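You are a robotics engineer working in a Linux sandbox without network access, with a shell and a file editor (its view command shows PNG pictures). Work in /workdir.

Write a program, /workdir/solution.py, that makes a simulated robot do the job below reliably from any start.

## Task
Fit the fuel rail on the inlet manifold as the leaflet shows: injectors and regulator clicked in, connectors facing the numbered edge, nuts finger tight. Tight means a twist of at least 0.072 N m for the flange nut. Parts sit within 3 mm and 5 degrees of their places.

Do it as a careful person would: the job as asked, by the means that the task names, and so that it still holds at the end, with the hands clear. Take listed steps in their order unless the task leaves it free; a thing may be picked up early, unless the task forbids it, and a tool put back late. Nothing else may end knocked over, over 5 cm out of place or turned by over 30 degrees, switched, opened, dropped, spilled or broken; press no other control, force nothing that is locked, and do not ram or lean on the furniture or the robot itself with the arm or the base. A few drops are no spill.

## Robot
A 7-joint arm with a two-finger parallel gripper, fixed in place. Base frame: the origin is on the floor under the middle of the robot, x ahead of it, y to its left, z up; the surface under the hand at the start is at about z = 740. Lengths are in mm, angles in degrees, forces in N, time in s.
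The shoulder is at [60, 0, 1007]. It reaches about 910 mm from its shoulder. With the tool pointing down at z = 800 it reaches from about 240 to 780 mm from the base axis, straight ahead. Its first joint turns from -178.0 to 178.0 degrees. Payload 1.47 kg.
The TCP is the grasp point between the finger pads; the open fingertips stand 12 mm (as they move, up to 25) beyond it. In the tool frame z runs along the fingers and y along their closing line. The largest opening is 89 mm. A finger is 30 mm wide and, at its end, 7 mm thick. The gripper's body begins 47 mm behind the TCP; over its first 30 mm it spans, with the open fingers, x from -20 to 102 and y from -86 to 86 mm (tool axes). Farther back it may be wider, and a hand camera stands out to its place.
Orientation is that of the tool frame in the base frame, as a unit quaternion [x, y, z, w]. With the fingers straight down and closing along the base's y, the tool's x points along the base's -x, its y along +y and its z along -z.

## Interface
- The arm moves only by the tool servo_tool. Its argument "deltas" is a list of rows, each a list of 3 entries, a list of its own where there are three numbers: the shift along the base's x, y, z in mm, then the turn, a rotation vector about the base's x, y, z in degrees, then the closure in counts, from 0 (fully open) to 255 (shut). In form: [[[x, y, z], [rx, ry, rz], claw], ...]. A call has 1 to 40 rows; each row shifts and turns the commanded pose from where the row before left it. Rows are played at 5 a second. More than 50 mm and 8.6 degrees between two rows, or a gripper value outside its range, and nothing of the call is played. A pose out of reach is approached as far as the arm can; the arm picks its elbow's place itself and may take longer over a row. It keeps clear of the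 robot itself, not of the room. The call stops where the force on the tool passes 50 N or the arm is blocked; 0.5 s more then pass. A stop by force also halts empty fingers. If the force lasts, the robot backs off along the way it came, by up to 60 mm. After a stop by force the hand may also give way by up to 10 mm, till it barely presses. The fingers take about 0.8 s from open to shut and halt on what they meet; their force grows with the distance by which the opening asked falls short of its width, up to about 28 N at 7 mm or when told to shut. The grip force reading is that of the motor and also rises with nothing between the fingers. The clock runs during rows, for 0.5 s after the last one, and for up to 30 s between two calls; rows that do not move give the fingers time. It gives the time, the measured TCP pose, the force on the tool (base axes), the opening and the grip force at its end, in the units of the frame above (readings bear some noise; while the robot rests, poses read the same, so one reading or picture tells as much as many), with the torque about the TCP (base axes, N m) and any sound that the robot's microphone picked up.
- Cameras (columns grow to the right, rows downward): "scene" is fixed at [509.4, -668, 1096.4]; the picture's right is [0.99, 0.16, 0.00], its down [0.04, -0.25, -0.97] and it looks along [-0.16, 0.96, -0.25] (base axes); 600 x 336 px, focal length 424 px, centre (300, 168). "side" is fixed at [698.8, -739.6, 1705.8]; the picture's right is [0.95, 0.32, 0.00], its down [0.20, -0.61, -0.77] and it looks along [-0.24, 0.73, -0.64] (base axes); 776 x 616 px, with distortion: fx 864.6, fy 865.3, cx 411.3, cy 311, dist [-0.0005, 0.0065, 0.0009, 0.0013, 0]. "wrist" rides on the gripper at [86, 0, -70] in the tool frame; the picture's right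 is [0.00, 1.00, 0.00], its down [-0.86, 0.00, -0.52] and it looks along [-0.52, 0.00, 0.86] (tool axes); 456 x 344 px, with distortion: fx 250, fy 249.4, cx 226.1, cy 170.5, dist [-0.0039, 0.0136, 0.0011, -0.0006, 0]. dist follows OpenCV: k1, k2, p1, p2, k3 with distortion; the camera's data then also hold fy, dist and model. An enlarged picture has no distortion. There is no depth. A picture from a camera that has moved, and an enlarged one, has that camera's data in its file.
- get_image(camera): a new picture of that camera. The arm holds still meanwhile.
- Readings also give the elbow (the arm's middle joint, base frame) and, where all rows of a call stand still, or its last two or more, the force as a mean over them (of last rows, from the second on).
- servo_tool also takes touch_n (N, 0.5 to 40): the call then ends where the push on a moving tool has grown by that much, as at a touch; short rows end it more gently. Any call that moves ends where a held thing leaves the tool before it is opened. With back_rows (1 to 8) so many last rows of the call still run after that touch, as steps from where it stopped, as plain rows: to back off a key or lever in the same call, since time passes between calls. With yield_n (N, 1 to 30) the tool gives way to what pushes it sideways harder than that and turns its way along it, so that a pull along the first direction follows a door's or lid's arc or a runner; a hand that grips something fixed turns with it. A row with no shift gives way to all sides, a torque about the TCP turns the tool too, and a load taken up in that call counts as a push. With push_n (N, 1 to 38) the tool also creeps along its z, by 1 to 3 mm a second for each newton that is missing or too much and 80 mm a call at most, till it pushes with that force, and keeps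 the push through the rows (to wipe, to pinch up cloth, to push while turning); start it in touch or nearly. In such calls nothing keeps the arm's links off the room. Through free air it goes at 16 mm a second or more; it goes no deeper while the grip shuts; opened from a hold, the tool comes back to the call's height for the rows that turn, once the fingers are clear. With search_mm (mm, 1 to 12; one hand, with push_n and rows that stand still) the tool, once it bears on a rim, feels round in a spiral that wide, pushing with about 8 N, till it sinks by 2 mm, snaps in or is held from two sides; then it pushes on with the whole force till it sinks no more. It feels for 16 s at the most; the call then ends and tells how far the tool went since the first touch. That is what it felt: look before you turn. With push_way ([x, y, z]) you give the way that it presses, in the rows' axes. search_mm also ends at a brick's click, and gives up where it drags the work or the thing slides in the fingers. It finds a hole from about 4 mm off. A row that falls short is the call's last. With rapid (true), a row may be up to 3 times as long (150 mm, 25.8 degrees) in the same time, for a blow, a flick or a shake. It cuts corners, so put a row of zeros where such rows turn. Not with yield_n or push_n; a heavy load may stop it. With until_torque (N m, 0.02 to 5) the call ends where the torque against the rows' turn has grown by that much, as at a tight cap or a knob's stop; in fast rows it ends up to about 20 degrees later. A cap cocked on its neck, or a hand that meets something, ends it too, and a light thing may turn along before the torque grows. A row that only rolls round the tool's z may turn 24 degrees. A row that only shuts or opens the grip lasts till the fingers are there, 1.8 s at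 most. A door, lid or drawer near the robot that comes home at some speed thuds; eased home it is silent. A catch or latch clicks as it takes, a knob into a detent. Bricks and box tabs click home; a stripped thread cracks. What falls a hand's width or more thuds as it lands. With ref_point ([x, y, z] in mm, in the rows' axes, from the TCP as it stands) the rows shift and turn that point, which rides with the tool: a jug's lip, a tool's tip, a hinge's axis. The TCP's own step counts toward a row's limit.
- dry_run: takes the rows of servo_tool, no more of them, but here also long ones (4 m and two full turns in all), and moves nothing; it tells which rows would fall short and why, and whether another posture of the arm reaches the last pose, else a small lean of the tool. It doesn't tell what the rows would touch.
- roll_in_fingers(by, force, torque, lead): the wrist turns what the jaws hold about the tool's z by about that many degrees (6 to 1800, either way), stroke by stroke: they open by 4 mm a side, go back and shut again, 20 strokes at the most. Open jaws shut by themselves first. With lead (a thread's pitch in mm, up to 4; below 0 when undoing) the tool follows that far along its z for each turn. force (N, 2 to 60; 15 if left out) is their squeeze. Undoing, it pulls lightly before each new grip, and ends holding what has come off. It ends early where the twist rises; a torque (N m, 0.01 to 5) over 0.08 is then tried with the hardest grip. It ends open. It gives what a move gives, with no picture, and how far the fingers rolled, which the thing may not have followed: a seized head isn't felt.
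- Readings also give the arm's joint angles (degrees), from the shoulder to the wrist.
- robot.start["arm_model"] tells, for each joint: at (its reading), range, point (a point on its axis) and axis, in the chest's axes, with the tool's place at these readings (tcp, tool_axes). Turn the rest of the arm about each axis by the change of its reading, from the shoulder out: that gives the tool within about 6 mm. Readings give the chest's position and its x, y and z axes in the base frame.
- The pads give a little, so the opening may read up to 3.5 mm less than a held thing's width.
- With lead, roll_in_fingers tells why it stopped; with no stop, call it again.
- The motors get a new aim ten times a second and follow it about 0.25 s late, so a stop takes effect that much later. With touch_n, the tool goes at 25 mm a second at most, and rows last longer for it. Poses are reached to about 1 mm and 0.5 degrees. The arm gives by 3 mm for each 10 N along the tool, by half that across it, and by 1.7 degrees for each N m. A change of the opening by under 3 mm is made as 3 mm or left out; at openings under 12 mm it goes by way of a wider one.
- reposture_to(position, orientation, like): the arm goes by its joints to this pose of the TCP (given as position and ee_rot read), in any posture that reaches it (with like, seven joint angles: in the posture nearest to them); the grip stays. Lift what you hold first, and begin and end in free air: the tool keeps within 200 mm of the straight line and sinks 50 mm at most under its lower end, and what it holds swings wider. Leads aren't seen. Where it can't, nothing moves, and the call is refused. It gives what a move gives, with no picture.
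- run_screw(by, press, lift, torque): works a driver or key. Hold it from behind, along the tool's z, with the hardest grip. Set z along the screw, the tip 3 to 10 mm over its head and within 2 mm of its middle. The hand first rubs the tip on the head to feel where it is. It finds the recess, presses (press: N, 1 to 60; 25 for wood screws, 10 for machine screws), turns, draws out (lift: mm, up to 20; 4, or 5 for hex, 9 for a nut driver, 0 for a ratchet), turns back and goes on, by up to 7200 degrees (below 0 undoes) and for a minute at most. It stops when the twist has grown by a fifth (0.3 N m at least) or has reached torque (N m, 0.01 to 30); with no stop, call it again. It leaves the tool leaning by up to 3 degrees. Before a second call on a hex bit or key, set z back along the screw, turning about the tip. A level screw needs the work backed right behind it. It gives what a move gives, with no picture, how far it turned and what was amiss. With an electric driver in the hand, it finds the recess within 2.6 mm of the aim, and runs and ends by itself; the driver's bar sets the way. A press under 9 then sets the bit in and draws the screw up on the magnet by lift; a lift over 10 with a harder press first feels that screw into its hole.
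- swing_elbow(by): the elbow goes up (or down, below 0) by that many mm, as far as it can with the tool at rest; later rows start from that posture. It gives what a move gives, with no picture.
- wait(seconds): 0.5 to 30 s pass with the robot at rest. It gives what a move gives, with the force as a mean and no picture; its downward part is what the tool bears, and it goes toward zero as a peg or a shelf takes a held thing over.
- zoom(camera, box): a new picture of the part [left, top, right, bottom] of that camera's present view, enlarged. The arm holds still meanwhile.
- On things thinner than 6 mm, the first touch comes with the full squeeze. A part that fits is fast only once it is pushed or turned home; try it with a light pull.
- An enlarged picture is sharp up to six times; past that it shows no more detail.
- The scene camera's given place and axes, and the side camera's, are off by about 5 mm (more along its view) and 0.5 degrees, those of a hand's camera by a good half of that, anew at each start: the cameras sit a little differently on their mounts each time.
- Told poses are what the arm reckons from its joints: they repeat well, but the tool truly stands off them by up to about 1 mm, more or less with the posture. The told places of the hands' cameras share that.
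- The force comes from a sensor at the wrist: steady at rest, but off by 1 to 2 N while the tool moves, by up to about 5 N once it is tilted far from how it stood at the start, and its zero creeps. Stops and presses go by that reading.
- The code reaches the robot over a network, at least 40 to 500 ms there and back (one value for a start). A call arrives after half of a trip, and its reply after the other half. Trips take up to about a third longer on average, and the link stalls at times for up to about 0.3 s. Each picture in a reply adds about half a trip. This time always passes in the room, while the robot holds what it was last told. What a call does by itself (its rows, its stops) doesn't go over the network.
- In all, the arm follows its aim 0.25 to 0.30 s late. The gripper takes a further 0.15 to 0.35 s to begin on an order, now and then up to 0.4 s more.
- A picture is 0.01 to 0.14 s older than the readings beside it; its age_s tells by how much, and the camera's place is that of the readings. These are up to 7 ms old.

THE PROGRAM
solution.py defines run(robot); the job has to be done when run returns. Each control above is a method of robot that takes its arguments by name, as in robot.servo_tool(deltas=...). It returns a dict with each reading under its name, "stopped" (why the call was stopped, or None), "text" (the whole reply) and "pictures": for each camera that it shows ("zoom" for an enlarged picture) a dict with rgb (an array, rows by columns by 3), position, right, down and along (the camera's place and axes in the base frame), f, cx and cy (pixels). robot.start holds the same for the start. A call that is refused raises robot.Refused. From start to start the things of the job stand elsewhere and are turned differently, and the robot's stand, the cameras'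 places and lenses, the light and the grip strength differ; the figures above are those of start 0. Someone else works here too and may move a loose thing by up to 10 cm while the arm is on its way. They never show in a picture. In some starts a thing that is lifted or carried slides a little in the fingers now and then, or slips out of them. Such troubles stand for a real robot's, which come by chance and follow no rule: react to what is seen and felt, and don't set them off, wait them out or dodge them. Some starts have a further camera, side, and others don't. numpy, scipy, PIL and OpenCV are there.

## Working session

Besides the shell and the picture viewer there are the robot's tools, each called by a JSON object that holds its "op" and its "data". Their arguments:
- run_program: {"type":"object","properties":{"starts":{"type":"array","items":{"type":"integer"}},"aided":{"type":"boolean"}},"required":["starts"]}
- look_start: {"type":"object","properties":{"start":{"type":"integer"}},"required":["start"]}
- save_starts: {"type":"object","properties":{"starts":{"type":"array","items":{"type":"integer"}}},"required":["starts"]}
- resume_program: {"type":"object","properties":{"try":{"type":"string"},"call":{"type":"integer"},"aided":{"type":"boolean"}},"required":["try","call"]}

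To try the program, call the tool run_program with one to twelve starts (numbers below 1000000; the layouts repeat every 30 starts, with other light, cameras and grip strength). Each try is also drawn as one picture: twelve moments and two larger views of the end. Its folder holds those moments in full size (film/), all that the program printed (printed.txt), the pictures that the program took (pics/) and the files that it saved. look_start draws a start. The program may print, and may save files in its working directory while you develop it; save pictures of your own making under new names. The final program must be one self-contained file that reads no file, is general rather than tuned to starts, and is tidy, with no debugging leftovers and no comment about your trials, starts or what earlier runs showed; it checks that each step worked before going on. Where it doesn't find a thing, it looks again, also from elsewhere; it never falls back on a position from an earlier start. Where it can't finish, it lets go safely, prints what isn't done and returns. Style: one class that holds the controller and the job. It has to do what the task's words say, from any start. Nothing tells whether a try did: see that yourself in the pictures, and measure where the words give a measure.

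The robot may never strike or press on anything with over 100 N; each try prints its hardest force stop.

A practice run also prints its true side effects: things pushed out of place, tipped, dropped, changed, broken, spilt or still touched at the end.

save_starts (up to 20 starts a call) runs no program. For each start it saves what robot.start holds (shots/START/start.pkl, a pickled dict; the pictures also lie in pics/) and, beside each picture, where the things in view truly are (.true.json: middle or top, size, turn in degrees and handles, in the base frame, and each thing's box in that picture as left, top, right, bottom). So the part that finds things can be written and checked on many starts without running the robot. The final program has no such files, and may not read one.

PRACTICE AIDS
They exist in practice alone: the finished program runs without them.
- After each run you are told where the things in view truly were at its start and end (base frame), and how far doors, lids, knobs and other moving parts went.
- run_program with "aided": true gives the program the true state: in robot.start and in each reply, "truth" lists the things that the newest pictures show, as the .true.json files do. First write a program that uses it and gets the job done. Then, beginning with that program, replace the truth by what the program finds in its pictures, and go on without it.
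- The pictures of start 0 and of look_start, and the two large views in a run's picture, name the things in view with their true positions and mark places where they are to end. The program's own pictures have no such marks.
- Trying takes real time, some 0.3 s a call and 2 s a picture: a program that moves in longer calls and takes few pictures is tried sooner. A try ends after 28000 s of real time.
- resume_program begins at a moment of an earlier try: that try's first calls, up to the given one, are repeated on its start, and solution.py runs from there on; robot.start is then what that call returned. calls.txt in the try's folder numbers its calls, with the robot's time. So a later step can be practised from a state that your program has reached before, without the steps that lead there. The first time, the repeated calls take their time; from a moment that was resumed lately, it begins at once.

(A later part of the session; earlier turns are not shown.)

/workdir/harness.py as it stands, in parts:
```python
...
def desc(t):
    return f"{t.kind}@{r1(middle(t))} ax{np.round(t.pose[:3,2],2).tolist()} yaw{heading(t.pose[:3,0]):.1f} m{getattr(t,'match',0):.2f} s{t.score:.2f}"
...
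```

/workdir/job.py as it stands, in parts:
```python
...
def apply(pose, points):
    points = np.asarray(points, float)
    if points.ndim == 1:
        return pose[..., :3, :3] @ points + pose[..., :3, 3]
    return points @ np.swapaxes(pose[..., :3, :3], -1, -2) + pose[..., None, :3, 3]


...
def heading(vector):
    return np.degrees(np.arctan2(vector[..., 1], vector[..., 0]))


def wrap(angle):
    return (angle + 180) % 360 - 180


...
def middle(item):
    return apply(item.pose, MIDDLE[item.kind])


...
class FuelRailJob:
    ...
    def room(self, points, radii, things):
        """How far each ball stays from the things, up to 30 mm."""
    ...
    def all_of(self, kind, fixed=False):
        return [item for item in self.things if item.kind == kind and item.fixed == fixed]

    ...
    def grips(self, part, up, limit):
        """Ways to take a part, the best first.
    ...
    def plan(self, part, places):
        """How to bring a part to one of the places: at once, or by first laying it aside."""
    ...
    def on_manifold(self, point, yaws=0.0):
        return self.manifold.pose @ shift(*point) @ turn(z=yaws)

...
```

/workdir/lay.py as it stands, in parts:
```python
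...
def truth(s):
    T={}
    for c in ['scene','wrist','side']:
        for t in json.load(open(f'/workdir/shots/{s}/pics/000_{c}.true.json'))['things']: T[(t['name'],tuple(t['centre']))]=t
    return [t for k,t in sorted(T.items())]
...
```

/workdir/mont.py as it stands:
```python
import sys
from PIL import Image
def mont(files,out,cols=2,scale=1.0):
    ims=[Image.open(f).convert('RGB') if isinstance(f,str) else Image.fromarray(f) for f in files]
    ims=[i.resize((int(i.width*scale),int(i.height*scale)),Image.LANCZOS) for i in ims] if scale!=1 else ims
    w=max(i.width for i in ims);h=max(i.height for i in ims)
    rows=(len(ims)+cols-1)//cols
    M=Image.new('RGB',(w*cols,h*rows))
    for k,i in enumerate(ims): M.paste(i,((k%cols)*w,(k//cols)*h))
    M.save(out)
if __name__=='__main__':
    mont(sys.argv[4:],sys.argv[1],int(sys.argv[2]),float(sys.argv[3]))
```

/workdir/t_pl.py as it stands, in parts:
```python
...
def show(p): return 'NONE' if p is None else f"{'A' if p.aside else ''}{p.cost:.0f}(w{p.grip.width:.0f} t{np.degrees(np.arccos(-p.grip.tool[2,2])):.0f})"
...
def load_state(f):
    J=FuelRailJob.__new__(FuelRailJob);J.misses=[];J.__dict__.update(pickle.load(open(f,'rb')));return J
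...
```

```bash
cd /workdir; cat harness.py ed.py t_a.py t_pl.py lg.sh dev_full.py dev_mess2.py lay.py; cat vw.py; ls runs | tail -30
```

```text
import sys,time,pickle,traceback,os
sys.path.insert(0,'/workdir')
import numpy as np, cv2, job
from job import *
from t_see import draw,terr,NAMES
def r1(x): return np.round(np.asarray(x,float),1).tolist()
def desc(t):
    return f"{t.kind}@{r1(middle(t))} ax{np.round(t.pose[:3,2],2).tolist()} yaw{heading(t.pose[:3,0]):.1f} m{getattr(t,'match',0):.2f} s{t.score:.2f}"
class Spy:
    def __init__(s,r): s.r=r; s.n=0; s.start=r.start; s.Refused=r.Refused; s.truth=None
    def __getattr__(s,k):
        f=getattr(s.r,k)
        def g(**kw):
            s.n+=1; o=f(**kw)
            if o.get('truth'): s.truth=o['truth']
            return o
        return g
class Dbg(FuelRailJob):
    def log(s,*a):
        with open('log.txt','a') as f: print(f"[{s.robot.n} {s.reply['time']:.0f}s]",*a,file=f)
    def setup(s): s.views=[]; s.calls=[]; s.depth=0; s.t0=time.time()
    def develop(s,p,tool,gap):
        v=super().develop(p,tool,gap); s.views.append(dict(pic={k:p[k] for k in ('rgb','right','down','along','position','f','cx','cy')},tool=tool,gap=gap,n=s.robot.n,truth=s.robot.truth,things=pickle.dumps(s.things),held=pickle.dumps(s.held))); return v
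    def note(s,r):
        s.reply=r; o=r['stopped']
        if (o and 'changed by as much' not in o and 'it sank' not in o) or r.get('heard'): s.log('   !',(o or '')[:60],r.get('heard'),[k[:30] for k in r if 'reach' in k],r['position'],'F',r['contact_force'],'gap',r['finger_gap'])
        s.calls.append((s.robot.n,{k:v for k,v in r.items() if k not in ('pictures','truth')}))
        return super().note(r)
    def travel(s,g,**k):
        try: super().travel(g,**k)
        finally:
            q=s.solve(s.tool[None])[0][0]; d=np.array(s.reply['joint angles'])-q
            if abs(d).max()>60: s.log('   posture',r1(s.reply['joint angles']),r1(q))
    def alltruth(s): return [t for d in s.views[-7:] if d['truth'] for t in (d['truth']['things'] if isinstance(d['truth'],dict) else d['truth'])]
    def state(s): return {k:getattr(s,k) for k in ('things','mount','table','bench','manifold','held','claw','mirages','misses','tries','slipped_at','clicked','arm','chest','shoulder','lens')}
    def snap(s): pickle.dump(s.state(),open(f'state_{s.robot.n}.pkl','wb'))
    def dump(s):
        pickle.dump(dict(views=s.views,calls=s.calls,**s.state()),open('views.pkl','wb')); print('real',round(time.time()-s.t0),'calls',s.robot.n,'pics',len(s.views),'cpu',round(time.process_time()))
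def wrap_(name,after=None,snap=False):
    if not hasattr(FuelRailJob,name): return
    def f(s,*a,**k):
        if snap: s.snap(); s.log('>>',name,*[r1(x) if isinstance(x,np.ndarray) and x.ndim==1 else x for x in a if isinstance(x,str) or (isinstance(x,np.ndarray) and x.ndim==1)])
        o=getattr(FuelRailJob,name)(s,*a,**k)
        if after: s.log(name,after(s,o,*a))
        return o
    setattr(Dbg,name,f)
wrap_('find_manifold',lambda s,o:desc(s.manifold))
wrap_('calibrate',lambda s,o:(r1(s.mount[:3,3]),np.round(spin(np.eye(4),s.mount),2).tolist(),r1(s.manifold.pose[:3,3]),r1(heading(s.manifold.pose[:3,0]))))
wrap_('survey',lambda s,o,*a:' '.join(f'{t.kind[:3]}{terr(t,s.alltruth()):.0f}'+(f'({t.doubt:.0f})' if t.doubt>1 else '') for t in s.things if not t.fixed))
def tv(s,kind,c):
    T=s.robot.truth
    if not T: return ''
    T=[t for t in (T['things'] if isinstance(T,dict) else T) if t['name']==NAMES.get(kind,kind)]
    if not T: return 'no truth'
    t=min(T,key=lambda t:norm(c-t['centre']));return f"T{r1(t['centre']-c)} y{t['yaw']:.0f} t{t['tilt']}"
def cen(kind,P): return apply(P,(CORNERS[kind].min(0)+CORNERS[kind].max(0))/2)
wrap_('examine',lambda s,o,p,*a:f'{o} {desc(p)} {tv(s,p.kind,cen(p.kind,p.pose))}')
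wrap_('standing',lambda s,o,k,P,*a:f'{o and desc(o)} {tv(s,k,cen(k,o.pose if o else P))}')
def _ih(s,o):
    P=s.tool@s.held.grip;return f'{tv(s,s.held.kind,cen(s.held.kind,P))} vs y{heading(P[:3,0]):.0f} t{np.degrees(np.arccos(min(1,P[2,2]))):.0f} #{len(s.views)-1}'
wrap_('spacer_on',lambda s,o,*a:bool(o))
wrap_('find_ring',lambda s,o,p,*a:o if o is None else r1(o-p))
wrap_('take',lambda s,o,p,g:f'{p.kind} gap {s.gap} w {g.width} cost {g.cost:.1f} z {np.round(g.tool[:3,2],2).tolist()} err {r1((s.tool-g.tool)[:3,3])}')
#wrap_('insert',lambda s,o,p,d:r1((s.tool@s.held.grip-p)[:3,3]))
wrap_('put_down',lambda s,o,p:r1((o.pose-p)[:3,3]))
for n in ('fit_injector','fit_spacer','fit_rail','fit_nut','fit_regulator'): wrap_(n,None,True)
def make(robot,state=None):
    sp=Spy(robot)
    job.print=lambda *a:(J.log(*a),str(a[0]).startswith(' ') or print(sp.n,str(a[0]).replace('Trying again: ','').replace('the ','')[:44],end='; '))
    if state is None:
        J=Dbg.__new__(Dbg); J.setup(); J.__init__(sp)
    else:
        J=Dbg.__new__(Dbg); J.setup(); J.robot=sp; J.__dict__.update(pickle.load(open('/workdir/runs/'+state,'rb'))); [J.__dict__.setdefault(k,v) for k,v in dict(misses=[],tries=0,clicked=False,slipped_at=None).items()]
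        for t in J.things: t.__dict__.setdefault('doubt',0.);t.__dict__.setdefault('moves',0)
        J.mirages=[m for m in J.mirages if not isinstance(m,tuple)]
        sp.n=int(state.split('_')[-1][:-4]); J.note(sp.wait(seconds=.5))
    return J
def guard(J,f):
    try: f()
    except Exception: J.log(traceback.format_exc());print(traceback.format_exc()[-150:])
    finally: J.dump()
class Ed:
    def __init__(s,f='job.py'): s.f=f; s.s=open(f).read()
    def rep(s,a,b):
        assert s.s.count(a)==1,(s.s.count(a),a); s.s=s.s.replace(a,b)
    def cut(s,a,b,new):
        assert s.s.count(a)==1,(s.s.count(a),a); i=s.s.index(a); j=s.s.index(b,i); s.s=s.s[:i]+new+s.s[j:]
    def __enter__(s): return s
    def __exit__(s,t,*a):
        if t is None: compile(s.s,s.f,'exec'); open(s.f,'w').write(s.s)
from t_pl import *
def at(run,n):
    J,V=loadrun(run);k=max(i for i,d in enumerate(V) if d['n']<=n);J.things=pickle.loads(V[k+1]['things']);J.misses=[];return J
if __name__=='__main__':
  J=at('022_start61',320);p,=J.all_of('injector');p.moves=0;P=places(J,'injector');print(len(P),np.round(p.pose,2)[:3])
  G=J.grips(p,p.pose[:3,2],61);print('61 grips',len(G),[(round(g.cost),g.width,r1(g.tool[:3,2])) for g in G[:3]])
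  G=J.grips(p,UP,61);print({g.width:round(g.cost) for g in G[::-1]})
  J=at('022_start70',211);p,=J.all_of('injector');p.moves=0;print('70',len(J.grips(p,UP,180)),J.room(apply(p.pose,CORNERS['injector']),0,J.others(p)).min())
  J=at('022_start71',452);p=J.all_of('nut')[0];p.moves=0;print('71',desc(p),r1(apply(inv(J.manifold.pose),middle(p))),len(J.grips(p,UP,180)),len(J.grips(p,UP,61)))
  J=at('022_start68',395);p=min(J.all_of('spacer'),key=lambda t:t.doubt);p.moves=0;pl=J.plan(p,places(J,'spacer'));print('68',desc(p),r1(apply(inv(J.manifold.pose),middle(p))),show(pl))
  T=inv(J.manifold.pose)@pl.grip.tool;print(np.round(T,2)[:3],pl.grip.gap,J.clearance(pl.grip.tool[None],pl.grip.gap,J.others(p)))
  for n,r in J.calls:
    if n in(346,347,348,349,396,397,398,399,445,446,499,500,797,901): print(n,r1(apply(inv(J.manifold.pose),r['position'])),r['contact_force'],r['moment'],r1(r['joint angles']),str(r['stopped'])[:30])
from t_sm import *
def block_places(J,kind):
    b,=J.all_of(kind+' block');depth=12.6 if kind=='injector' else 10.5
    P=np.concatenate([shift(*h-depth*UP)@turn(z=np.arange(0,360,15)) for h in apply(b.pose,HOLES)])
    return P[np.isfinite(J.rate(P@shift(z=47)@downward(90),35,J.things,most=100))] if kind=='injector' else P
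def places(J,kind):
    if kind=='injector': return block_places(J,kind)
    if kind=='regulator': return J.on_manifold(SOCKET+[0,0,88-10.5],np.arange(0,360,15))
    if kind=='rail': return J.on_manifold([0,0,88])[None]
    return J.on_manifold([*STUDS[0][:2],POST_TOP+(40 if kind=='nut' else 0)],np.arange(0,360,30))
def show(p): return 'NONE' if p is None else f"{'A' if p.aside else ''}{p.cost:.0f}(w{p.grip.width:.0f} t{np.degrees(np.arccos(-p.grip.tool[2,2])):.0f})"
def report(J,kinds=('injector','spacer','rail','nut','regulator')):
    o=[]
    for kind in kinds:
        for p in J.all_of(kind):
            p.__dict__.setdefault('doubt',0);p.__dict__.setdefault('moves',0)
            if p.doubt>20: continue
            t0=time.time();P=places(J,kind);pl=J.plan(p,P);s=f"{kind[:3]} r{norm((middle(p)-J.shoulder)[:2]):.0f} {show(pl)}"
            if pl and pl.aside:
                old=p.pose;p.pose=pl.place;p.moves=1;s+='>'+show(J.plan(p,P));p.pose=old
            o.append(s+(f' {time.time()-t0:.0f}s' if time.time()-t0>3 else ''))
    return o
def load_state(f):
    J=FuelRailJob.__new__(FuelRailJob);J.misses=[];J.__dict__.update(pickle.load(open(f,'rb')));return J
if __name__=='__main__':
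    for run in sys.argv[1:]:
        f=min(glob.glob(f'runs/{run}/state_*.pkl'),key=lambda f:int(f.split('_')[-1][:-4]))
        print(run,'; '.join(report(load_state(f))),flush=True)
#!/bin/bash
# lg.sh RUN from to [width]
awk -v a=$2 -v b=$3 '/^\[/{n=substr($1,2)+0} n>=a&&n<=b' runs/$1/log.txt | grep -v "^  \|^Traceback\|^$" | sed 's/ [0-9]*s\]/]/; s/\.0\b//g; s/, /,/g; s/ m0.00 s1.00//; s/stopped in row//' | cut -c1-${4:-170}
import sys; sys.path.insert(0,'/workdir')
from harness import *
def run(robot):
    J=make(robot); guard(J,J.run)
import sys; sys.path.insert(0,'/workdir')
from harness import *
def topple(J,part,up):
    """lay the part so that direction up (part frame; None: any radial) points up"""
    options=[]
    for grip in J.grips(part,UP,61):
        hold=inv(grip.tool)@part.pose
        if up is None: a=hold[:3,2];down=unit(Z-a*a[2]+1e-3*np.array([1,0,0]))
        else: down=-hold[:3,:3]@up
        if norm(np.cross(down,Z))<1e-3: continue
        needed=np.degrees(np.arccos(np.clip(down[2],-1,1)))
        for lean in {min(needed,60),min(needed,75)}:
            att=turn(x=180)@turn(*lean*unit(np.cross(down,Z)))@frame(*hold[:3,:3].T);fall=max(0,-headroom(shift(z=TABLE)@resting(part.kind,att)@inv(hold),grip.gap))
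            options.append((grip.cost+lean/10+needed-lean+fall/2,grip,att,hold,needed-lean))
    for cost,grip,att,hold,res in sorted(options,key=lambda o:o[0])[:20]:
        place,strain=J.lowest_place(part,att,hold,grip.gap)
        if np.isfinite(strain): break
    J.log('topple',part.kind,'residual',res,'hover',apply(place,CORNERS[part.kind])[:,2].min()-TABLE)
    J.take(part,grip);J.rise(40);return J.put_down(place)
def onto(J,part,point):
    c=middle(part);P=shift(*point)@turn(z=np.arange(0,360,15))@resting(part.kind,frame(*part.pose[:3,:3].T))
    plan=J.pair(part,P);J.take(part,plan.grip);J.rise(40);J.put_down(plan.place)
def get(J,kind,i=0):
    L=sorted([p for p in J.all_of(kind) if p.doubt<26 and not p.moves],key=lambda p:p.doubt)
    J.set_gap(FULL_GAP);assert J.examine(L[i]);return L[i]
def run(robot):
    J=make(robot)
    def go():
        J.take_stock();s=int(os.getcwd().split('start')[-1]);blk=J.all_of('injector block')[0];rb=J.all_of('regulator block')[0]
        jobs=[lambda:topple(J,get(J,'spacer'),None),lambda:topple(J,get(J,'nut'),-Z),lambda:topple(J,get(J,'nut'),None),
          lambda:topple(J,get(J,'rail'),[apply(turn(x=39),Z),Y][s%2]),
          lambda:onto(J,get(J,'spacer'),apply(blk.pose,(4,0,22)) if s%2 else apply(J.manifold.pose,(207,30,6))),
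          lambda:onto(J,get(J,'injector'),apply(J.manifold.pose,(0,-15,20)) if s%2 else apply(blk.pose,(4,0,22))),
          lambda:onto(J,get(J,'regulator'),apply(rb.pose,(0,0,22)))]
        for j in jobs:
            try:
                j();J.things[-1].moves=1
            except Exception as e: J.log(traceback.format_exc());print(repr(e)[:50]);J.let_go()
        J.set_gap(FULL_GAP);J.survey();J.snap()
        J.run()
    guard(J,go)
import json,pickle,numpy as np
def truth(s):
    T={}
    for c in ['scene','wrist','side']:
        for t in json.load(open(f'/workdir/shots/{s}/pics/000_{c}.true.json'))['things']: T[(t['name'],tuple(t['centre']))]=t
    return [t for k,t in sorted(T.items())]
def start(s): return pickle.load(open(f'/workdir/shots/{s}/start.pkl','rb'))
import sys,glob
from t_see import *
from t_cls import cls
def loadrun(run):
    D=pickle.load(open(sorted(glob.glob(f'/workdir/runs/{run}*/views.pkl'),key=len)[0],'rb'))
    J=FuelRailJob.__new__(FuelRailJob);J.__dict__.update({k:v for k,v in D.items() if k!='views'});J.heard=[];J.__dict__.setdefault('slipped_at',None)
    return J,D['views']
def view(J,d):
    v=J.develop(d['pic'],d['tool'],d['gap']);return v
def truthof(d):
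    T=d['truth'];return T['things'] if isinstance(T,dict) else T
if __name__=='__main__':
    J,V=loadrun(sys.argv[1]);idx=eval(sys.argv[2]);mode=sys.argv[5] if len(sys.argv)>5 else 'o';ims=[]
    print(len(V),[(i,V[i]['n']) for i in idx])
    for i in idx:
        v=view(J,V[i]);j=i%len(V)
        th=pickle.loads(V[j+1]['things']) if j+1<len(V) else J.things
        if 'f' in mode: th=J.things
        if 'o' in mode or 'f' in mode: ims.append(draw(v,[t for t in th if t.kind!='manifold' or 'm' in mode]))
        if 'r' in mode: ims.append(np.clip(255*(v.rgb/255.)**.75,0,255).astype(np.uint8))
        if 'c' in mode: ims.append(cls(v))
    mont(ims,'v/a.png',int(sys.argv[3]),float(sys.argv[4]))
023_start64
023_start68
023_start70
023_start71
023_start72
023_start73
023_start74
023_start75
023_start76
023_start77
023_start78
024_start70
025_start70
026_start77
027_start68
027_start79
027_start80
027_start81
027_start82
027_start83
027_start84
027_start85
027_start86
027_start87
027_start88
027_start89
028_start60
028_start68
028_start79
028_start88
```

```bash
cd /workdir; cat t_sm.py | head -40; cat t_see.py | head -40; python3 - <<'E'
from lay import *
import numpy as np
for s in range(30):
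    T=truth(s)
    m=[t for t in T if 'manifold' in t['name']][0]
    b=[t for t in T if 'injector' in t['name'] and t['name']!='injector' and len(t['name'])>14]
    if s==0: print([(t['name'],t['centre'],t['yaw']) for t in T])
    r=lambda t: round(np.hypot(t['centre'][0]-60,t['centre'][1]))
    print(s,'man',r(m),round(m['yaw']),[(t['name'][:14],r(t)) for t in T if 'block' in t['name'] or 'rack' in t['name'] or 'stand' in t['name']])
E
```

```text
from vw import *
from harness import desc,r1
def surveys(run):
    J,V=loadrun(run);k=[i for i,d in enumerate(V) if abs(d['tool'][2,3]-1060)<4 and d['pic']['f']<300]
    for a in range(0,len(k)-6,7):
        g=k[a:a+7]
        if g[-1]-g[0]!=6: continue
        W=[view(J,V[i]) for i in g];T=list({(t['name'],tuple(t['centre'])):t for i in g for t in truthof(V[i])}.values())
        J.things=pickle.loads(V[g[-1]+1]['things']) if g[-1]+1<len(V) else J.things
        yield J,W,T
if __name__=='__main__':
  ims=[]
  for run in ['015_start3','015_start7','015_start12','015_start9']:
    J,W,T=next(surveys(run))
    for t in T:
        if t['name'] in('flange nut','rail spacer'):
            c=np.array(t['centre']);g=level_grid(c,30,.5)
            for v in W: v.maps.update(r=v.rgb[...,0].astype(np.float32),g=v.rgb[...,1].astype(np.float32),b=v.rgb[...,2].astype(np.float32))
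            m=mosaic(W,[v.seen for v in W],['r','g','b','grey','table'],g)
            ims.append(np.vstack([np.clip(255*(np.dstack([m['r'],m['g'],m['b']])/255)**.7,0,255),np.dstack([m['grey']*255,m['table']*120+m['grey']*135,m['grey']*255])]).astype(np.uint8))
  mont(ims,'v/a.png',16,.85)
import pickle,sys,time,numpy as np,cv2
from job import *
from mont import mont
def undist(p):
    if 'dist' not in p: return p
    K=np.array([[p['f'],0,p['cx']],[0,p['fy'],p['cy']],[0,0,1]]);K2=K.copy();K2[1,1]=p['f']
    q=dict(p);q['rgb']=cv2.undistort(p['rgb'],K,np.array(p['dist']),None,K2);return q
def toolof(p):
    T=np.eye(4);T[:3,:3]=p['R'];T[:3,3]=p['tcp'];return T
def draw(view,things,k=1):
    im=cv2.resize(view.rgb,None,fx=k,fy=k,interpolation=cv2.INTER_CUBIC); im=np.clip(255*(im/255.)**.75,0,255).astype(np.uint8)
    for t in things:
        for s in SHAPES[t.kind]:
            P=apply(t.pose,s.corners)
            if apply(inv(view.pose),P)[:,2].min()<10: continue
            uv=(project(view,P)+.5)*k-.5
            cv2.polylines(im,[cv2.convexHull(np.int32(uv*8))],True,(255,0,255) if t.kind=='nut' else (255,255,0),1,cv2.LINE_AA,3)
    return im
NAMES={'injector':'fuel injector','rail':'fuel rail','regulator':'pressure regulator','nut':'flange nut','spacer':'rail spacer','leaflet':'fuel rail leaflet'}
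def terr(t,T):
    c=apply(t.pose,(CORNERS[t.kind].min(0)+CORNERS[t.kind].max(0))/2)
    L=[x for x in T if x['name']==NAMES.get(t.kind,t.kind)]
    return min([norm(c[:2]-x['centre'][:2]) for x in L],default=-1)
if __name__=='__main__':
  ims=[]
  for s in eval(sys.argv[1]):
    S=pickle.load(open(f'runs/009_start{s}/shots.pkl','rb'))[::2]
    T=sum([p['truth']['things'] if isinstance(p['truth'],dict) else p['truth'] for p in S],[])
    J=FuelRailJob(None);J.table=table_colour([p['rgb'] for p in S])
    V=[J.develop(undist(p),toolof(p),p['gap']) for p in S]
    c=S[1]['tcp'];J.outline_bench(V,c)
    print('start',s)
    for kind in LOOKS:
        t0=time.time();F=J.search(kind,V,c,700)
        print('  ',kind,f'{time.time()-t0:.1f}s',[(round(t.match,2),round(t.score,2),round(float(terr(t,T))))+((round(float(t.shade),2),) if kind in ('nut','spacer') else ()) for t in F])
        F=F[:LOOKS[kind].count]
        if kind=='manifold': F[0].fixed=True
        if kind!='spacer': J.things+=F
    ims+=[draw(v,J.things) for v in V[::-1]]
  mont(ims,'v/a.png',3,1.2)Traceback (most recent call last):
  File "<stdin>", line 5, in <module>
IndexError: list index out of range
```

```bash
cd /workdir; ./lg.sh 027_start84 0 300 | head -70; ./lg.sh 027_start88 0 300 | head -40
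```

```text
[3] find_manifold manifold@[566.3,351.8,806.8] ax[0,-0,1] yaw-90 m0.64 s0.81
[17] calibrate ([0.3,-0.7,0.5],[-0.13,0.15,-0.06],[521.3,350.5,739.9],-89.9)
[33] survey inj2(40) reg1 rai3 reg3 inj1 inj0 inj0 inj1 nut3 nut3 spa3 spa3(2) spa64(28) spa346(31)
[33] >> fit_injector [-144.8,0,45]
[35] find_ring [0.2,-0.9,0]
[42] examine True injector@[455.4,564.2,750.5] ax[0.55,0.83,-0] yaw-33.7 m0.89 s0.91 T[-0.1,0.6,-1.3] y146 t90
[42]   plan 54.5 True
[48] take injector gap 37.7 w 37.4 cost 7.9 z [-0.09,-0.09,-0.99] err [-0.1,-0,-0.2]
[54] put_down [-0.6,0.7,2.4]
[59] examine True injector@[457,368.2,750.5] ax[0.42,-0.91,-0] yaw24.5 m0.85 s0.88 T[0.1,-0.4,-0.1] y25 t90
[59]   plan 57.6 True
[67] take injector gap 21.1 w 21 cost 11.8 z [-0.04,-0.02,-1] err [0.1,-0.4,-0.2]
[73] put_down [0.8,0.3,0.1]
[78] examine True injector@[475.1,495.5,750.4] ax[-0.06,1,-0] yaw-176.4 m0.84 s0.90 T[-0.5,-0.1,0.3] y-176 t90
[78]   plan 65.5 True
[83] take injector gap 66.8 w 67 cost 17.5 z [0.12,0.01,-0.99] err [0.5,0.4,0.5]
[89] put_down [0.5,-0.3,0.2]
[94] examine True injector@[447.4,-162,750.5] ax[-0.01,1,0] yaw-179.7 m0.00 s0.92 T[-0.8,0,0.2] y-179 t90
[94]   plan 86.7 True
[100] take injector gap 37.7 w 37.4 cost 7 z [-0,0.5,-0.87] err [0.3,-0,0.5]
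[105] put_down [-0.1,-0.3,-0.7]
[105] Trying again: the injector does not come to lie where it can be taken.
[125] survey inj2(40) reg1 rai3 reg3 inj0 inj1 inj1 inj0 spa1 nut3 nut3 spa2(12) spa63(24) nut493(31) nut542(33)
[125] >> fit_injector [-144.8,0,45]
[127] find_ring [0.2,-1.3,0]
[134] examine True injector@[576.8,-155.3,750.6] ax[-0.51,-0.86,0] yaw-30.6 m0.80 s0.91 T[-0.3,0.1,0.4] y-30 t90
[134]   plan 51.4 True
[139] take injector gap 37.2 w 37.4 cost 7.1 z [-0.09,-0.09,-0.99] err [-0.2,0.3,0.4]
[144] put_down [0.4,-0.2,0.2]
[149] examine True injector@[668.4,-116,750.5] ax[-0,1,0] yaw-179.8 m0.89 s0.91 T[-0.8,0,0.4] y-180 t90
[149]   plan 51.3 True
[155] take injector gap 37.2 w 37.4 cost 6.2 z [0.03,0,-1] err [-0.1,0.2,1]
[160] put_down [0.6,0.1,-0]
[167] examine True injector@[381.3,110.4,750.5] ax[-0.86,0.51,-0] yaw-120.5 m0.87 s0.92 T[-1.5,0.2,0.4] y-120 t90
[167]   plan 54 True
[172] take injector gap 37.7 w 37.4 cost 10.3 z [-0.42,0.27,-0.87] err [0.9,0.3,0.6]
[177] put_down [0.2,-0.3,-0.1]
[182] examine True injector@[671.8,-116.7,750.5] ax[-0.51,-0.86,0] yaw-30.5 m0.00 s0.92 T[-0.3,-0.5,0.4] y-30 t90
[182]   plan 86.9 True
[187] take injector gap 37.2 w 37.4 cost 5.8 z [-0.02,0.01,-1] err [0.3,0.4,0.3]
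[192] put_down [0.7,-0.4,-0.1]
[192] Trying again: the injector does not come to lie where it can be taken.
[213] survey inj2 reg1 rai3 reg0 inj1 inj0 inj0 spa1 nut2 spa4 nut2 nut132(18) spa263(23) spa45(29) spa272(32)
[213] >> fit_injector [-144.8,0,45]
[215] find_ring [0.1,-1.1,0]
[222] examine True injector@[485.6,-180.2,750.5] ax[-0.86,-0.5,0] yaw-59.7 m0.86 s0.91 T[-0.4,-0.2,0.4] y-59 t90
[222]   plan 49.8 True
[227] take injector gap 37.2 w 37.4 cost 6.8 z [-0.23,-0.11,-0.97] err [-0.1,-0.3,0.2]
[232] put_down [-0.3,-0,0.3]
[237] examine True injector@[618.8,-168.5,750.5] ax[-0.52,-0.86,0] yaw-31 m0.65 s0.89 T[-0.3,-0.6,0.2] y-30 t90
[237]   plan 50.6 True
[242] take injector gap 37.7 w 37.4 cost 6.8 z [-0.14,-0.22,-0.97] err [0.3,0.4,-0]
[247] put_down [0.3,-0.1,0.2]
[252] examine True injector@[485.2,-179,750.5] ax[-0.87,-0.5,-0] yaw-60.1 m0.00 s0.91 T[-1,-0.4,0.2] y-60 t90
[252]   plan 86.9 True
[257] take injector gap 37.7 w 37.4 cost 7 z [-0.43,-0.25,-0.87] err [0.2,0.3,0.4]
[262] put_down [0,0.2,0.1]
[267] examine True injector@[617,-168.3,750.5] ax[-0.49,-0.87,0] yaw-29.4 m0.00 s0.92 T[-0.6,0,0.4] y-29 t90
[267]   plan 82.6 True
[272] take injector gap 37.2 w 37.4 cost 7 z [-0.09,-0.09,-0.99] err [0.4,-0.2,0.5]
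[277] put_down [-0,0.5,0.4]
[277] Trying again: the injector does not come to lie where it can be taken.
[297] survey inj1 reg0 rai3 reg0 inj1 inj1 inj1 inj0 spa1 spa1 nut1 nut3 nut218(29) spa263(30) spa259(34) spa291(35) spa87(36)
[297] >> fit_injector [-144.8,0,45]
[300] find_ring [0,-1.1,0]
[3] find_manifold manifold@[439.1,365,806.8] ax[0,-0,1] yaw-45.1 m0.47 s0.74
[15] calibrate ([-1.7,2,3.6],[0.03,0.01,-0.25],[403.8,332.9,740],-45)
[30] survey inj2 reg1 rai3 reg1 inj1 inj1 inj2 inj2 nut2 spa0 nut1(3) spa3(14) spa634(30) spa135(34)
[30] >> fit_injector [-144.8,0,45]
[33] find_ring [0.5,-1.1,0]
[41] examine True injector@[221.5,444.5,752.3] ax[0.13,0.99,0.09] yaw-162.8 m0.78 s0.90 T[-0.1,0.4,0.1] y-160 t84
[41]   plan 19.8 False
[46] take injector gap 37.2 w 37.4 cost 16.9 z [0.04,-0.68,-0.73] err [0,-0.8,0.6]
[47]    !  4: the held thing left the tool; the commande None [] [210.9,456.5,816.6] F [0.1,-0.1,0.3] gap 26
[47] Trying again: the injector slipped.
[68] survey inj2 reg1 rai3 reg1 inj1 inj2 inj1 inj1 spa2 nut2 nut1(3) spa1(7) spa450(12) spa635(27) spa572(30)
[68] >> fit_injector [-144.8,0,45]
[70] find_ring [0.9,-0.7,0]
[77] examine True injector@[208.6,767.7,750.5] ax[-0.3,0.95,-0] yaw17.7 m0.83 s0.87 T[-1.6,0.5,-2.6] y-162 t90
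[82] examine True injector@[196.7,431.2,760.3] ax[-0.59,0.65,0.48] yaw-138.2 m0.75 s0.93 T[-0.3,0,0.4] y-138 t62
[82]   plan 9.8 False
[87] take injector gap 21.2 w 21 cost 3 z [0.34,-0.37,-0.87] err [-0.4,0.3,0.1]
[90]   ins [-0.3  0.3  0.3] [0.1 0.2 0.2] [0.2,-0.5,0.9]
[97] standing injector@[192.7,712.1,782.9] ax[0,-0,1] yaw-134.5 m0.00 s0.87 T[-0.2,0.5,0.1] y-135 t0
[97]   off [-109.7  277.5  -23. ] 89.5
[97] Trying again: the injector cannot be taken where it stands.
[115] survey inj2 reg1 rai3 reg4 inj1 inj1 inj2 spa1 nut2 spa1 nut3 spa448(21) spa398(23) spa354(31) spa351(34)
[115] >> fit_injector [-144.8,0,45]
[117] find_ring [0.6,-0.7,0]
[124] standing injector@[192.9,712.1,782.9] ax[0,-0,1] yaw-134.6 m0.00 s0.90 T[-0.5,0.5,0.1] y-135 t0
[128] examine True injector@[208.7,767.6,750.5] ax[-0.3,0.95,-0] yaw-162.4 m0.85 s0.86 T[-1.4,0.7,0.1] y-162 t90
[133] standing injector@[192.9,712,782.9] ax[0,-0,1] yaw-134.2 m0.00 s0.87 T[-0.4,0.7,0.1] y-135 t0
[133]   off [-109.3  277.4  -23. ] 89.2
[133] Trying again: the injector cannot be taken where it stands.
[153] survey inj1 reg1 rai3 reg1 inj2 inj2 inj2 spa1 nut3 nut1 spa3 spa448(11) nut202(25) spa543(32) spa332(33) spa589(33)
[153] >> fit_injector [-144.8,0,45]
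[155] find_ring [0.8,-0.8,0]
[162] standing injector@[192.8,711.8,782.9] ax[0,-0,1] yaw-134.5 m0.00 s0.91 T[-0.4,0.8,0.1] y-135 t0
[167] examine True injector@[208.6,767.5,750.5] ax[-0.3,0.95,-0] yaw-162.5 m0.87 s0.87 T[-1.3,0.7,0.2] y-162 t90
[172] standing injector@[192.8,711.7,782.9] ax[0,-0,1] yaw-134.2 m0.00 s0.86 T[-0.3,0.9,0.1] y-135 t0
[172]   off [-109.6  277.2  -23. ] 89.1
[172] Trying again: the injector cannot be taken where it stands.
[192] survey inj2 reg1 rai3 reg1 inj1 inj1 inj2 spa3 nut5 spa237 spa4 spa450(12) nut202(22) spa253(28) nut162(31) spa272(36) spa532(37)
[192] >> fit_injector [-144.8,0,45]
[194] find_ring [1,-0.5,0]
```

```bash
cd /workdir; python3 - <<'E'
from lay import *
import numpy as np
print([(t['name'],t['centre'],t['yaw']) for t in truth(0)])
E
ls runs | grep -c .; for s in $(seq 0 29); do ls -d runs/0{18,19,20,21,22,23,27}_start{$s,$((s+30)),$((s+60))} 2>/dev/null | tail -1; done | tr '\n' ' '
```

```text
[('flange nut', [205.0, 299.0, 745.0], -171.0), ('flange nut', [526.0, 84.0, 745.0], -58.0), ('fuel injector', [106.0, 658.0, 750.0], -137.0), ('fuel injector', [135.0, 405.0, 750.0], 24.0), ('fuel injector', [214.0, 390.0, 750.0], 38.0), ('fuel injector', [249.0, 525.0, 751.0], 129.0), ('fuel rail', [358.0, 240.0, 762.0], -44.0), ('fuel rail leaflet', [585.0, 484.0, 873.0], -42.0), ('injector block', [148.0, 559.0, 751.0], -45.0), ('pressure regulator', [499.0, 1.0, 761.0], 43.0), ('rail spacer', [595.0, 184.0, 750.0], 80.0), ('rail spacer', [602.0, -80.0, 750.0], 108.0)]
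88
runs/022_start60 runs/023_start61 runs/022_start62 runs/022_start63 runs/023_start64 runs/022_start65 runs/022_start66 runs/022_start67 runs/027_start68 runs/022_start69 runs/023_start70 runs/023_start71 runs/023_start72 runs/023_start73 runs/023_start74 runs/023_start75 runs/023_start76 runs/023_start77 runs/023_start78 runs/027_start79 runs/027_start80 runs/027_start81 runs/027_start82 runs/027_start83 runs/027_start84 runs/027_start85 runs/027_start86 runs/027_start87 runs/027_start88 runs/027_start89 
```

```bash
cd /workdir; cat > t_all.py <<'E'
from t_pl import *
RUNS='022_start60 023_start61 022_start62 022_start63 023_start64 022_start65 022_start66 022_start67 027_start68 022_start69 023_start70 023_start71 023_start72 023_start73 023_start74 023_start75 023_start76 023_start77 023_start78 027_start79 027_start80 027_start81 027_start82 027_start83 027_start84 027_start85 027_start86 027_start87 027_start88 027_start89'.split()
def first(l):
    f=min(glob.glob(f'runs/{RUNS[l]}/state_*.pkl'),key=lambda f:int(f.split('_')[-1][:-4]))
    J=load_state(f);J.tries=0;J.slipped_at=None;J.mirages=[];J.held=None
    for p in J.things: p.__dict__.setdefault('doubt',0);p.__dict__.setdefault('moves',0)
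    return J
if __name__=='__main__':
  for l in range(30):
    J=first(l);R=lambda p:round(norm((p-J.shoulder)[:2]));M=J.manifold.pose
    b,=J.all_of('injector block')
    near=[(p.kind[:3],*np.round(apply(inv(M),middle(p))[:2]).astype(int).tolist()) for p in J.things if not p.fixed and p.doubt<20 and 'block' not in p.kind and J.room(middle(p)[None],0,[J.manifold])[0]<30+0 or (not p.fixed and p.doubt<20 and apply(inv(M),middle(p))[1]>-75)]
    print(l,round(heading(M[:3,0])),'boss',[R(apply(M,x)) for x in BOSSES],'holes',sorted(R(h) for h in apply(b.pose,HOLES)),near)
E
python3 t_all.py
```

```text
0 -45 boss [498, 480, 482, 502] holes [529, 564, 579, 611] [('inj', -340, -21), ('reg', 330, 80), ('inj', -441, 27), ('inj', -239, 22), ('spa', 240, 30)]
1 -45 boss [499, 481, 483, 503] holes [451, 494, 495, 534] [('reg', 331, 80), ('inj', -64, -56), ('inj', -239, 113), ('nut', 370, -58), ('nut', 474, 20), ('spa', 85, 176)]
2 -45 boss [536, 529, 539, 566] holes [639, 656, 698, 713] [('inj', -358, 73), ('reg', 330, 80), ('rai', -33, -64), ('reg', 289, -27), ('inj', -431, -14), ('inj', -238, 97), ('inj', -395, 161), ('spa', 426, 112)]
3 -90 boss [547, 502, 472, 461] holes [588, 626, 635, 671] [('inj', -300, -26), ('reg', 330, 79), ('inj', -336, 111), ('inj', -289, 84), ('spa', 271, 246), ('spa', 390, 10)]
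4 -90 boss [500, 471, 460, 470] holes [530, 569, 577, 613] [('inj', -339, -46), ('reg', 331, 80), ('inj', -456, 40), ('inj', -348, 114), ('nut', 450, 54), ('spa', 247, 258), ('spa', 237, -43), ('spa', 210, 110)]
5 -90 boss [548, 502, 473, 462] holes [595, 635, 641, 678] [('reg', 330, 79), ('reg', 243, 124), ('inj', -413, 100), ('nut', 156, 237), ('nut', 168, 163), ('spa', 283, -48)]
6 -45 boss [546, 530, 531, 549] holes [569, 602, 621, 651] [('inj', -340, -21), ('reg', 329, 72), ('reg', 271, 138), ('inj', -357, 65), ('inj', -255, 34), ('inj', -233, -17), ('spa', 238, -51), ('spa', 79, -70)]
7 -90 boss [472, 462, 473, 502] holes [491, 524, 542, 573] [('inj', -340, -21), ('reg', 330, 80), ('reg', 277, -48), ('inj', -233, 107), ('inj', -282, 97), ('nut', 402, 27), ('spa', 241, 152), ('spa', 190, 149)]
8 -90 boss [514, 534, 569, 617] holes [478, 494, 536, 551] [('inj', -340, -21), ('reg', 331, 80), ('reg', 425, -71), ('inj', -325, 92), ('inj', -174, -74), ('inj', -394, 108), ('spa', 208, 132), ('nut', 290, -27), ('spa', -99, -54)]
9 -45 boss [560, 536, 528, 538] holes [575, 613, 622, 658] [('inj', -329, -40), ('reg', 330, 79), ('inj', -356, 85), ('inj', -118, 164), ('nut', 349, -35), ('nut', 405, -55), ('spa', 214, 110)]
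10 -90 boss [411, 424, 456, 506] holes [404, 432, 460, 484] [('inj', -356, -23), ('reg', 331, 80), ('reg', 148, 236), ('inj', -275, 3), ('inj', -366, 102), ('inj', -445, -74), ('nut', 188, 268), ('spa', 234, 51)]
11 -45 boss [529, 540, 567, 609] holes [568, 580, 628, 638] [('inj', -396, 20), ('reg', 330, 81), ('reg', 305, -63), ('inj', -217, 122), ('inj', -189, -49), ('inj', -321, 16), ('spa', 460, -6), ('nut', 89, -49)]
12 -90 boss [421, 410, 422, 454] holes [448, 484, 498, 531] [('inj', -340, -21), ('reg', 283, 54), ('reg', 284, -28), ('inj', -462, 21), ('nut', 369, 105), ('spa', 62, -54)]
13 -45 boss [481, 483, 504, 542] holes [613, 643, 666, 694] [('inj', -387, 107), ('reg', 331, 81), ('reg', 55, -68), ('inj', -385, 194), ('inj', -475, 118), ('inj', -131, 161), ('inj', -208, -28), ('spa', 363, 172), ('spa', 299, -66)]
14 -45 boss [486, 478, 490, 519] holes [501, 532, 553, 582] [('inj', -340, -20), ('reg', 330, 80), ('rai', 137, -75), ('reg', 433, 42), ('inj', -247, 132), ('inj', -231, 19)]
15 -90 boss [412, 424, 457, 507] holes [399, 426, 455, 479] [('inj', -341, -21), ('reg', 331, 80), ('inj', -436, -17), ('inj', -158, -54), ('inj', -281, 72), ('spa', 406, 97), ('spa', 291, -2)]
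16 -90 boss [411, 424, 456, 506] holes [481, 523, 525, 564] [('inj', -372, 64), ('reg', 331, 80), ('inj', -347, -50), ('inj', -276, 66), ('inj', -265, -14), ('inj', -452, 97), ('spa', 441, 45), ('spa', 346, -71)]
17 -90 boss [414, 414, 437, 478] holes [446, 478, 498, 527] [('inj', -344, 5), ('reg', 331, 31), ('reg', 293, -23), ('inj', -457, 76), ('inj', -423, -67), ('inj', -360, 100), ('spa', 135, -51), ('nut', 277, 158), ('nut', 223, 134)]
18 -90 boss [471, 461, 471, 500] holes [489, 523, 541, 571] [('inj', -339, -21), ('reg', 330, 80), ('inj', -464, -22), ('inj', -234, 28), ('inj', -237, -63), ('spa', 462, -40), ('nut', 57, -61), ('spa', 235, 132)]
19 -45 boss [547, 531, 532, 551] holes [574, 581, 634, 641] [('inj', -329, -20), ('reg', 318, 140), ('reg', 252, 172), ('inj', -449, -39), ('inj', -242, -62), ('spa', 290, -22), ('nut', 262, 46)]
20 -45 boss [531, 532, 552, 586] holes [524, 549, 580, 603] [('inj', -341, -21), ('reg', 318, 12), ('reg', 431, 37), ('inj', -261, 14), ('inj', -435, -43), ('spa', 311, 91)]
21 -90 boss [519, 511, 520, 547] holes [456, 482, 512, 535] [('reg', 331, 80), ('rai', -37, -73), ('inj', -446, -59), ('inj', -325, -9), ('inj', -371, -29), ('nut', 438, 12), ('nut', 245, 3), ('spa', 189, 154)]
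22 -90 boss [570, 561, 570, 594] holes [577, 606, 631, 658] [('inj', -341, -21), ('reg', 330, 80), ('reg', 403, 28), ('inj', -262, 88), ('inj', -345, 98), ('inj', -177, -50), ('spa', 240, 144), ('nut', 200, -45), ('spa', 12, -69)]
23 -45 boss [498, 480, 481, 502] holes [527, 563, 577, 610] [('inj', -340, -21), ('reg', 330, 80), ('inj', -437, 53), ('inj', -103, -56), ('inj', -234, 97), ('spa', 423, 23), ('nut', 347, -60)]
24 -90 boss [677, 610, 551, 505] holes [781, 815, 831, 863] [('reg', 331, 79), ('inj', -267, 101), ('inj', -214, -66), ('inj', -17, -64), ('inj', -146, -45), ('nut', 367, -38), ('nut', 348, 183), ('spa', 427, -8)]
25 -90 boss [416, 439, 481, 537] holes [391, 400, 451, 459] [('inj', -319, -9), ('reg', 331, 80), ('reg', 220, 174), ('inj', -436, 45), ('inj', -401, -18), ('inj', -327, 116), ('inj', -257, 98), ('spa', 361, -59), ('nut', 437, 52)]
26 -45 boss [537, 530, 540, 567] holes [618, 629, 677, 688] [('inj', -363, 42), ('reg', 331, 80), ('inj', -198, -48), ('inj', -421, -54), ('inj', -449, 97), ('nut', 452, -70), ('spa', 274, -59), ('spa', 153, -44)]
27 -90 boss [422, 411, 422, 455] holes [448, 484, 498, 530] [('inj', -340, -21), ('reg', 330, 79), ('reg', 285, -18), ('inj', -201, -61), ('nut', 426, 63), ('spa', 135, -58), ('spa', 207, -63)]
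28 -45 boss [498, 480, 482, 502] holes [643, 686, 687, 727] [('inj', -397, 81), ('reg', 330, 80), ('inj', -472, -5), ('inj', -447, 170), ('inj', -413, -33), ('inj', -210, -50), ('nut', 359, -55), ('spa', 476, 93), ('spa', 163, 225)]
29 -45 boss [480, 482, 503, 541] holes [478, 505, 533, 557] [('inj', -341, -21), ('reg', 331, 80), ('reg', 409, 39), ('inj', -458, -47), ('inj', -336, 82), ('spa', 99, -52), ('nut', -74, -45)]
```

```bash
cd /workdir; cat > t_c.py <<'E'
from t_all import *
J=first(24)
for bi in (0,1):
  for yaws in ([0],np.arange(-45,46,15),np.arange(-90,91,15),np.arange(-180,180,15)):
    P=J.on_manifold(BOSSES[bi]-12.6*UP,np.array(yaws,float));o=[]
    for p in J.all_of('injector'):
        t0=time.time();pl=J.plan(p,P);s=show(pl)
        if pl and not pl.aside: s+=f"y{wrap(heading(pl.place[:3,0])-heading(J.manifold.pose[:3,0])):.0f}"
        if pl and pl.aside:
            old=p.pose;p.pose=pl.place;p.moves=1;q=J.plan(p,P);s+='>'+show(q);p.pose=old;p.moves=0
        o.append(s)
    print(bi,len(yaws),o)
E
time python3 t_c.py
```

```text
0 1 ['NONE', 'A54(w37 t7)>A81(w37 t22)', 'A55(w21 t7)>A81(w37 t22)', 'A62(w37 t19)>A81(w37 t22)']
0 7 ['NONE', 'A54(w37 t7)>A81(w37 t22)', 'A55(w21 t7)>A81(w37 t22)', 'A62(w37 t19)>A81(w37 t22)']
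0 13 ['NONE', 'A54(w37 t7)>13(w37 t58)', '38(w37 t43)y-90', '60(w21 t34)y-90']
0 24 ['NONE', 'A54(w37 t7)>11(w37 t50)', '31(w21 t42)y-135', '59(w21 t34)y-105']
1 1 ['NONE', 'A54(w37 t7)>43(w12 t58)', 'A55(w21 t7)>43(w12 t58)', 'A62(w37 t19)>43(w12 t58)']
1 7 ['NONE', 'A54(w37 t7)>36(w12 t58)', 'A55(w21 t7)>36(w12 t58)', 'A62(w37 t19)>36(w12 t58)']
1 13 ['NONE', 'A54(w37 t7)>15(w37 t58)', '40(w37 t43)y-90', 'A62(w37 t19)>15(w37 t58)']
1 24 ['NONE', 'A54(w37 t7)>12(w37 t50)', '33(w37 t43)y-120', '59(w21 t34)y-135']
real	4m30.304s
user	5m17.710s
sys	0m10.085s
```

```bash
cd /workdir; cat > t_c.py <<'E'
from t_all import *
from lay import truth
J=first(24)
for t in truth(24): print(t['name'],t['centre'],t['yaw'],t['tilt'],round(np.hypot(t['centre'][0]-60,t['centre'][1])))
for p in J.all_of('injector'): print(desc(p),r1(norm((middle(p)-J.shoulder)[:2])))
p=J.all_of('injector')[0]
t0=time.time();G=J.grips(p,UP,180);print(len(G),time.time()-t0,[(round(g.cost),g.width,r1(g.tool[:3,2])) for g in G[:5]])
print(J.shoulder)
E
time python3 t_c.py; top -bn1 | head -12
```

```text
flange nut [481.0, -17.0, 745.0] -33.0 0 421
flange nut [705.0, 5.0, 745.0] 84.0 0 645
fuel injector [449.0, 569.0, 750.0] 146.0 90 689
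fuel injector [464.0, 371.0, 750.0] 25.0 90 549
fuel injector [467.0, 495.0, 750.0] -176.0 90 641
fuel injector [624.0, 624.0, 750.0] -110.0 90 841
fuel rail [388.0, 409.0, 762.0] -90.0 0 524
pressure regulator [374.0, 15.0, 761.0] -4.0 90 314
rail spacer [329.0, 260.0, 750.0] 95.0 0 374
rail spacer [515.0, -74.0, 750.0] 149.0 0 461
injector@[622.1, 617.2, 750.4] ax[-0.94, 0.35, -0.01] yaw-86.5 m0.90 s0.80 834.7
injector@[455.5, 564.4, 751.7] ax[0.57, 0.82, -0.02] yaw110.4 m0.89 s0.82 689.0
injector@[457.3, 368.0, 751.7] ax[0.42, -0.91, -0.0] yaw24.7 m0.85 s0.77 541.4
injector@[475.7, 496.7, 751.0] ax[-0.1, 0.99, 0.06] yaw-117.9 m0.84 s0.71 647.6
0 2.4220077991485596 []
[  60.2    0.  1007.1]
top - 09:33:27 up 10:00,  0 users,  load average: 0.82, 0.78, 0.69
Tasks: 79 total, 1 running, 78 sleep, 0 d-sleep, 0 stopped, 0 zombie
%Cpu(s):  0.0 us,  0.0 sy,  0.0 ni,100.0 id,  0.0 wa,  0.0 hi,  0.0 si,  0.0 st 
MiB Mem :   3984.7 total,   3450.3 free,    405.8 used,    380.7 buff/cache     
MiB Swap:      0.0 total,      0.0 free,      0.0 used.   3579.0 avail Mem 

  PID USER      PR  NI    VIRT    RES    SHR S  %CPU  %MEM     TIME+ COMMAND
    1 root      10 -10   66024  13728   9960 S   0.0   0.3   3:10.51 process_a+
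    2 root      20   0       0      0      0 S   0.0   0.0   0:00.01 kthreadd
    3 root      20   0       0      0      0 S   0.0   0.0   0:00.00 pool_work+
    4 root       0 -20       0      0      0 I   0.0   0.0   0:00.00 kworker/R+
    5 root       0 -20       0      0      0 I   0.0   0.0   0:00.00 kworker/R+
real	0m2.974s
user	0m3.914s
sys	0m0.271s
```

{"op": "look_start", "data": {"start": 24}}

```text
time: 0.0
position: [205.0, 352.8, 1137.4]
ee_rot: [0.001, 1.0, 0.0, 0.0]
contact_force: [0.0, 0.0, 0.0]
moment: [0.0, 0.0, 0.0]
finger_gap: 88.8
gripper_force: 0.2
joint angles: [66.1, -17.1, 1.2, 106.4, 0.3, 90.8, -112.6]
elbow: [43.8, -32.0, 1301.8]
chest position: [-0.1, 0.1, 1006.9]
chest axes: [[1.0, 0.0, 0.0], [0.0, 1.0, 0.0], [0.0, 0.0, 1.0]]
pictures: runs/029_start24/pics/000_scene.png, runs/029_start24/pics/000_wrist.png, runs/029_start24/pics/000_side.png
```

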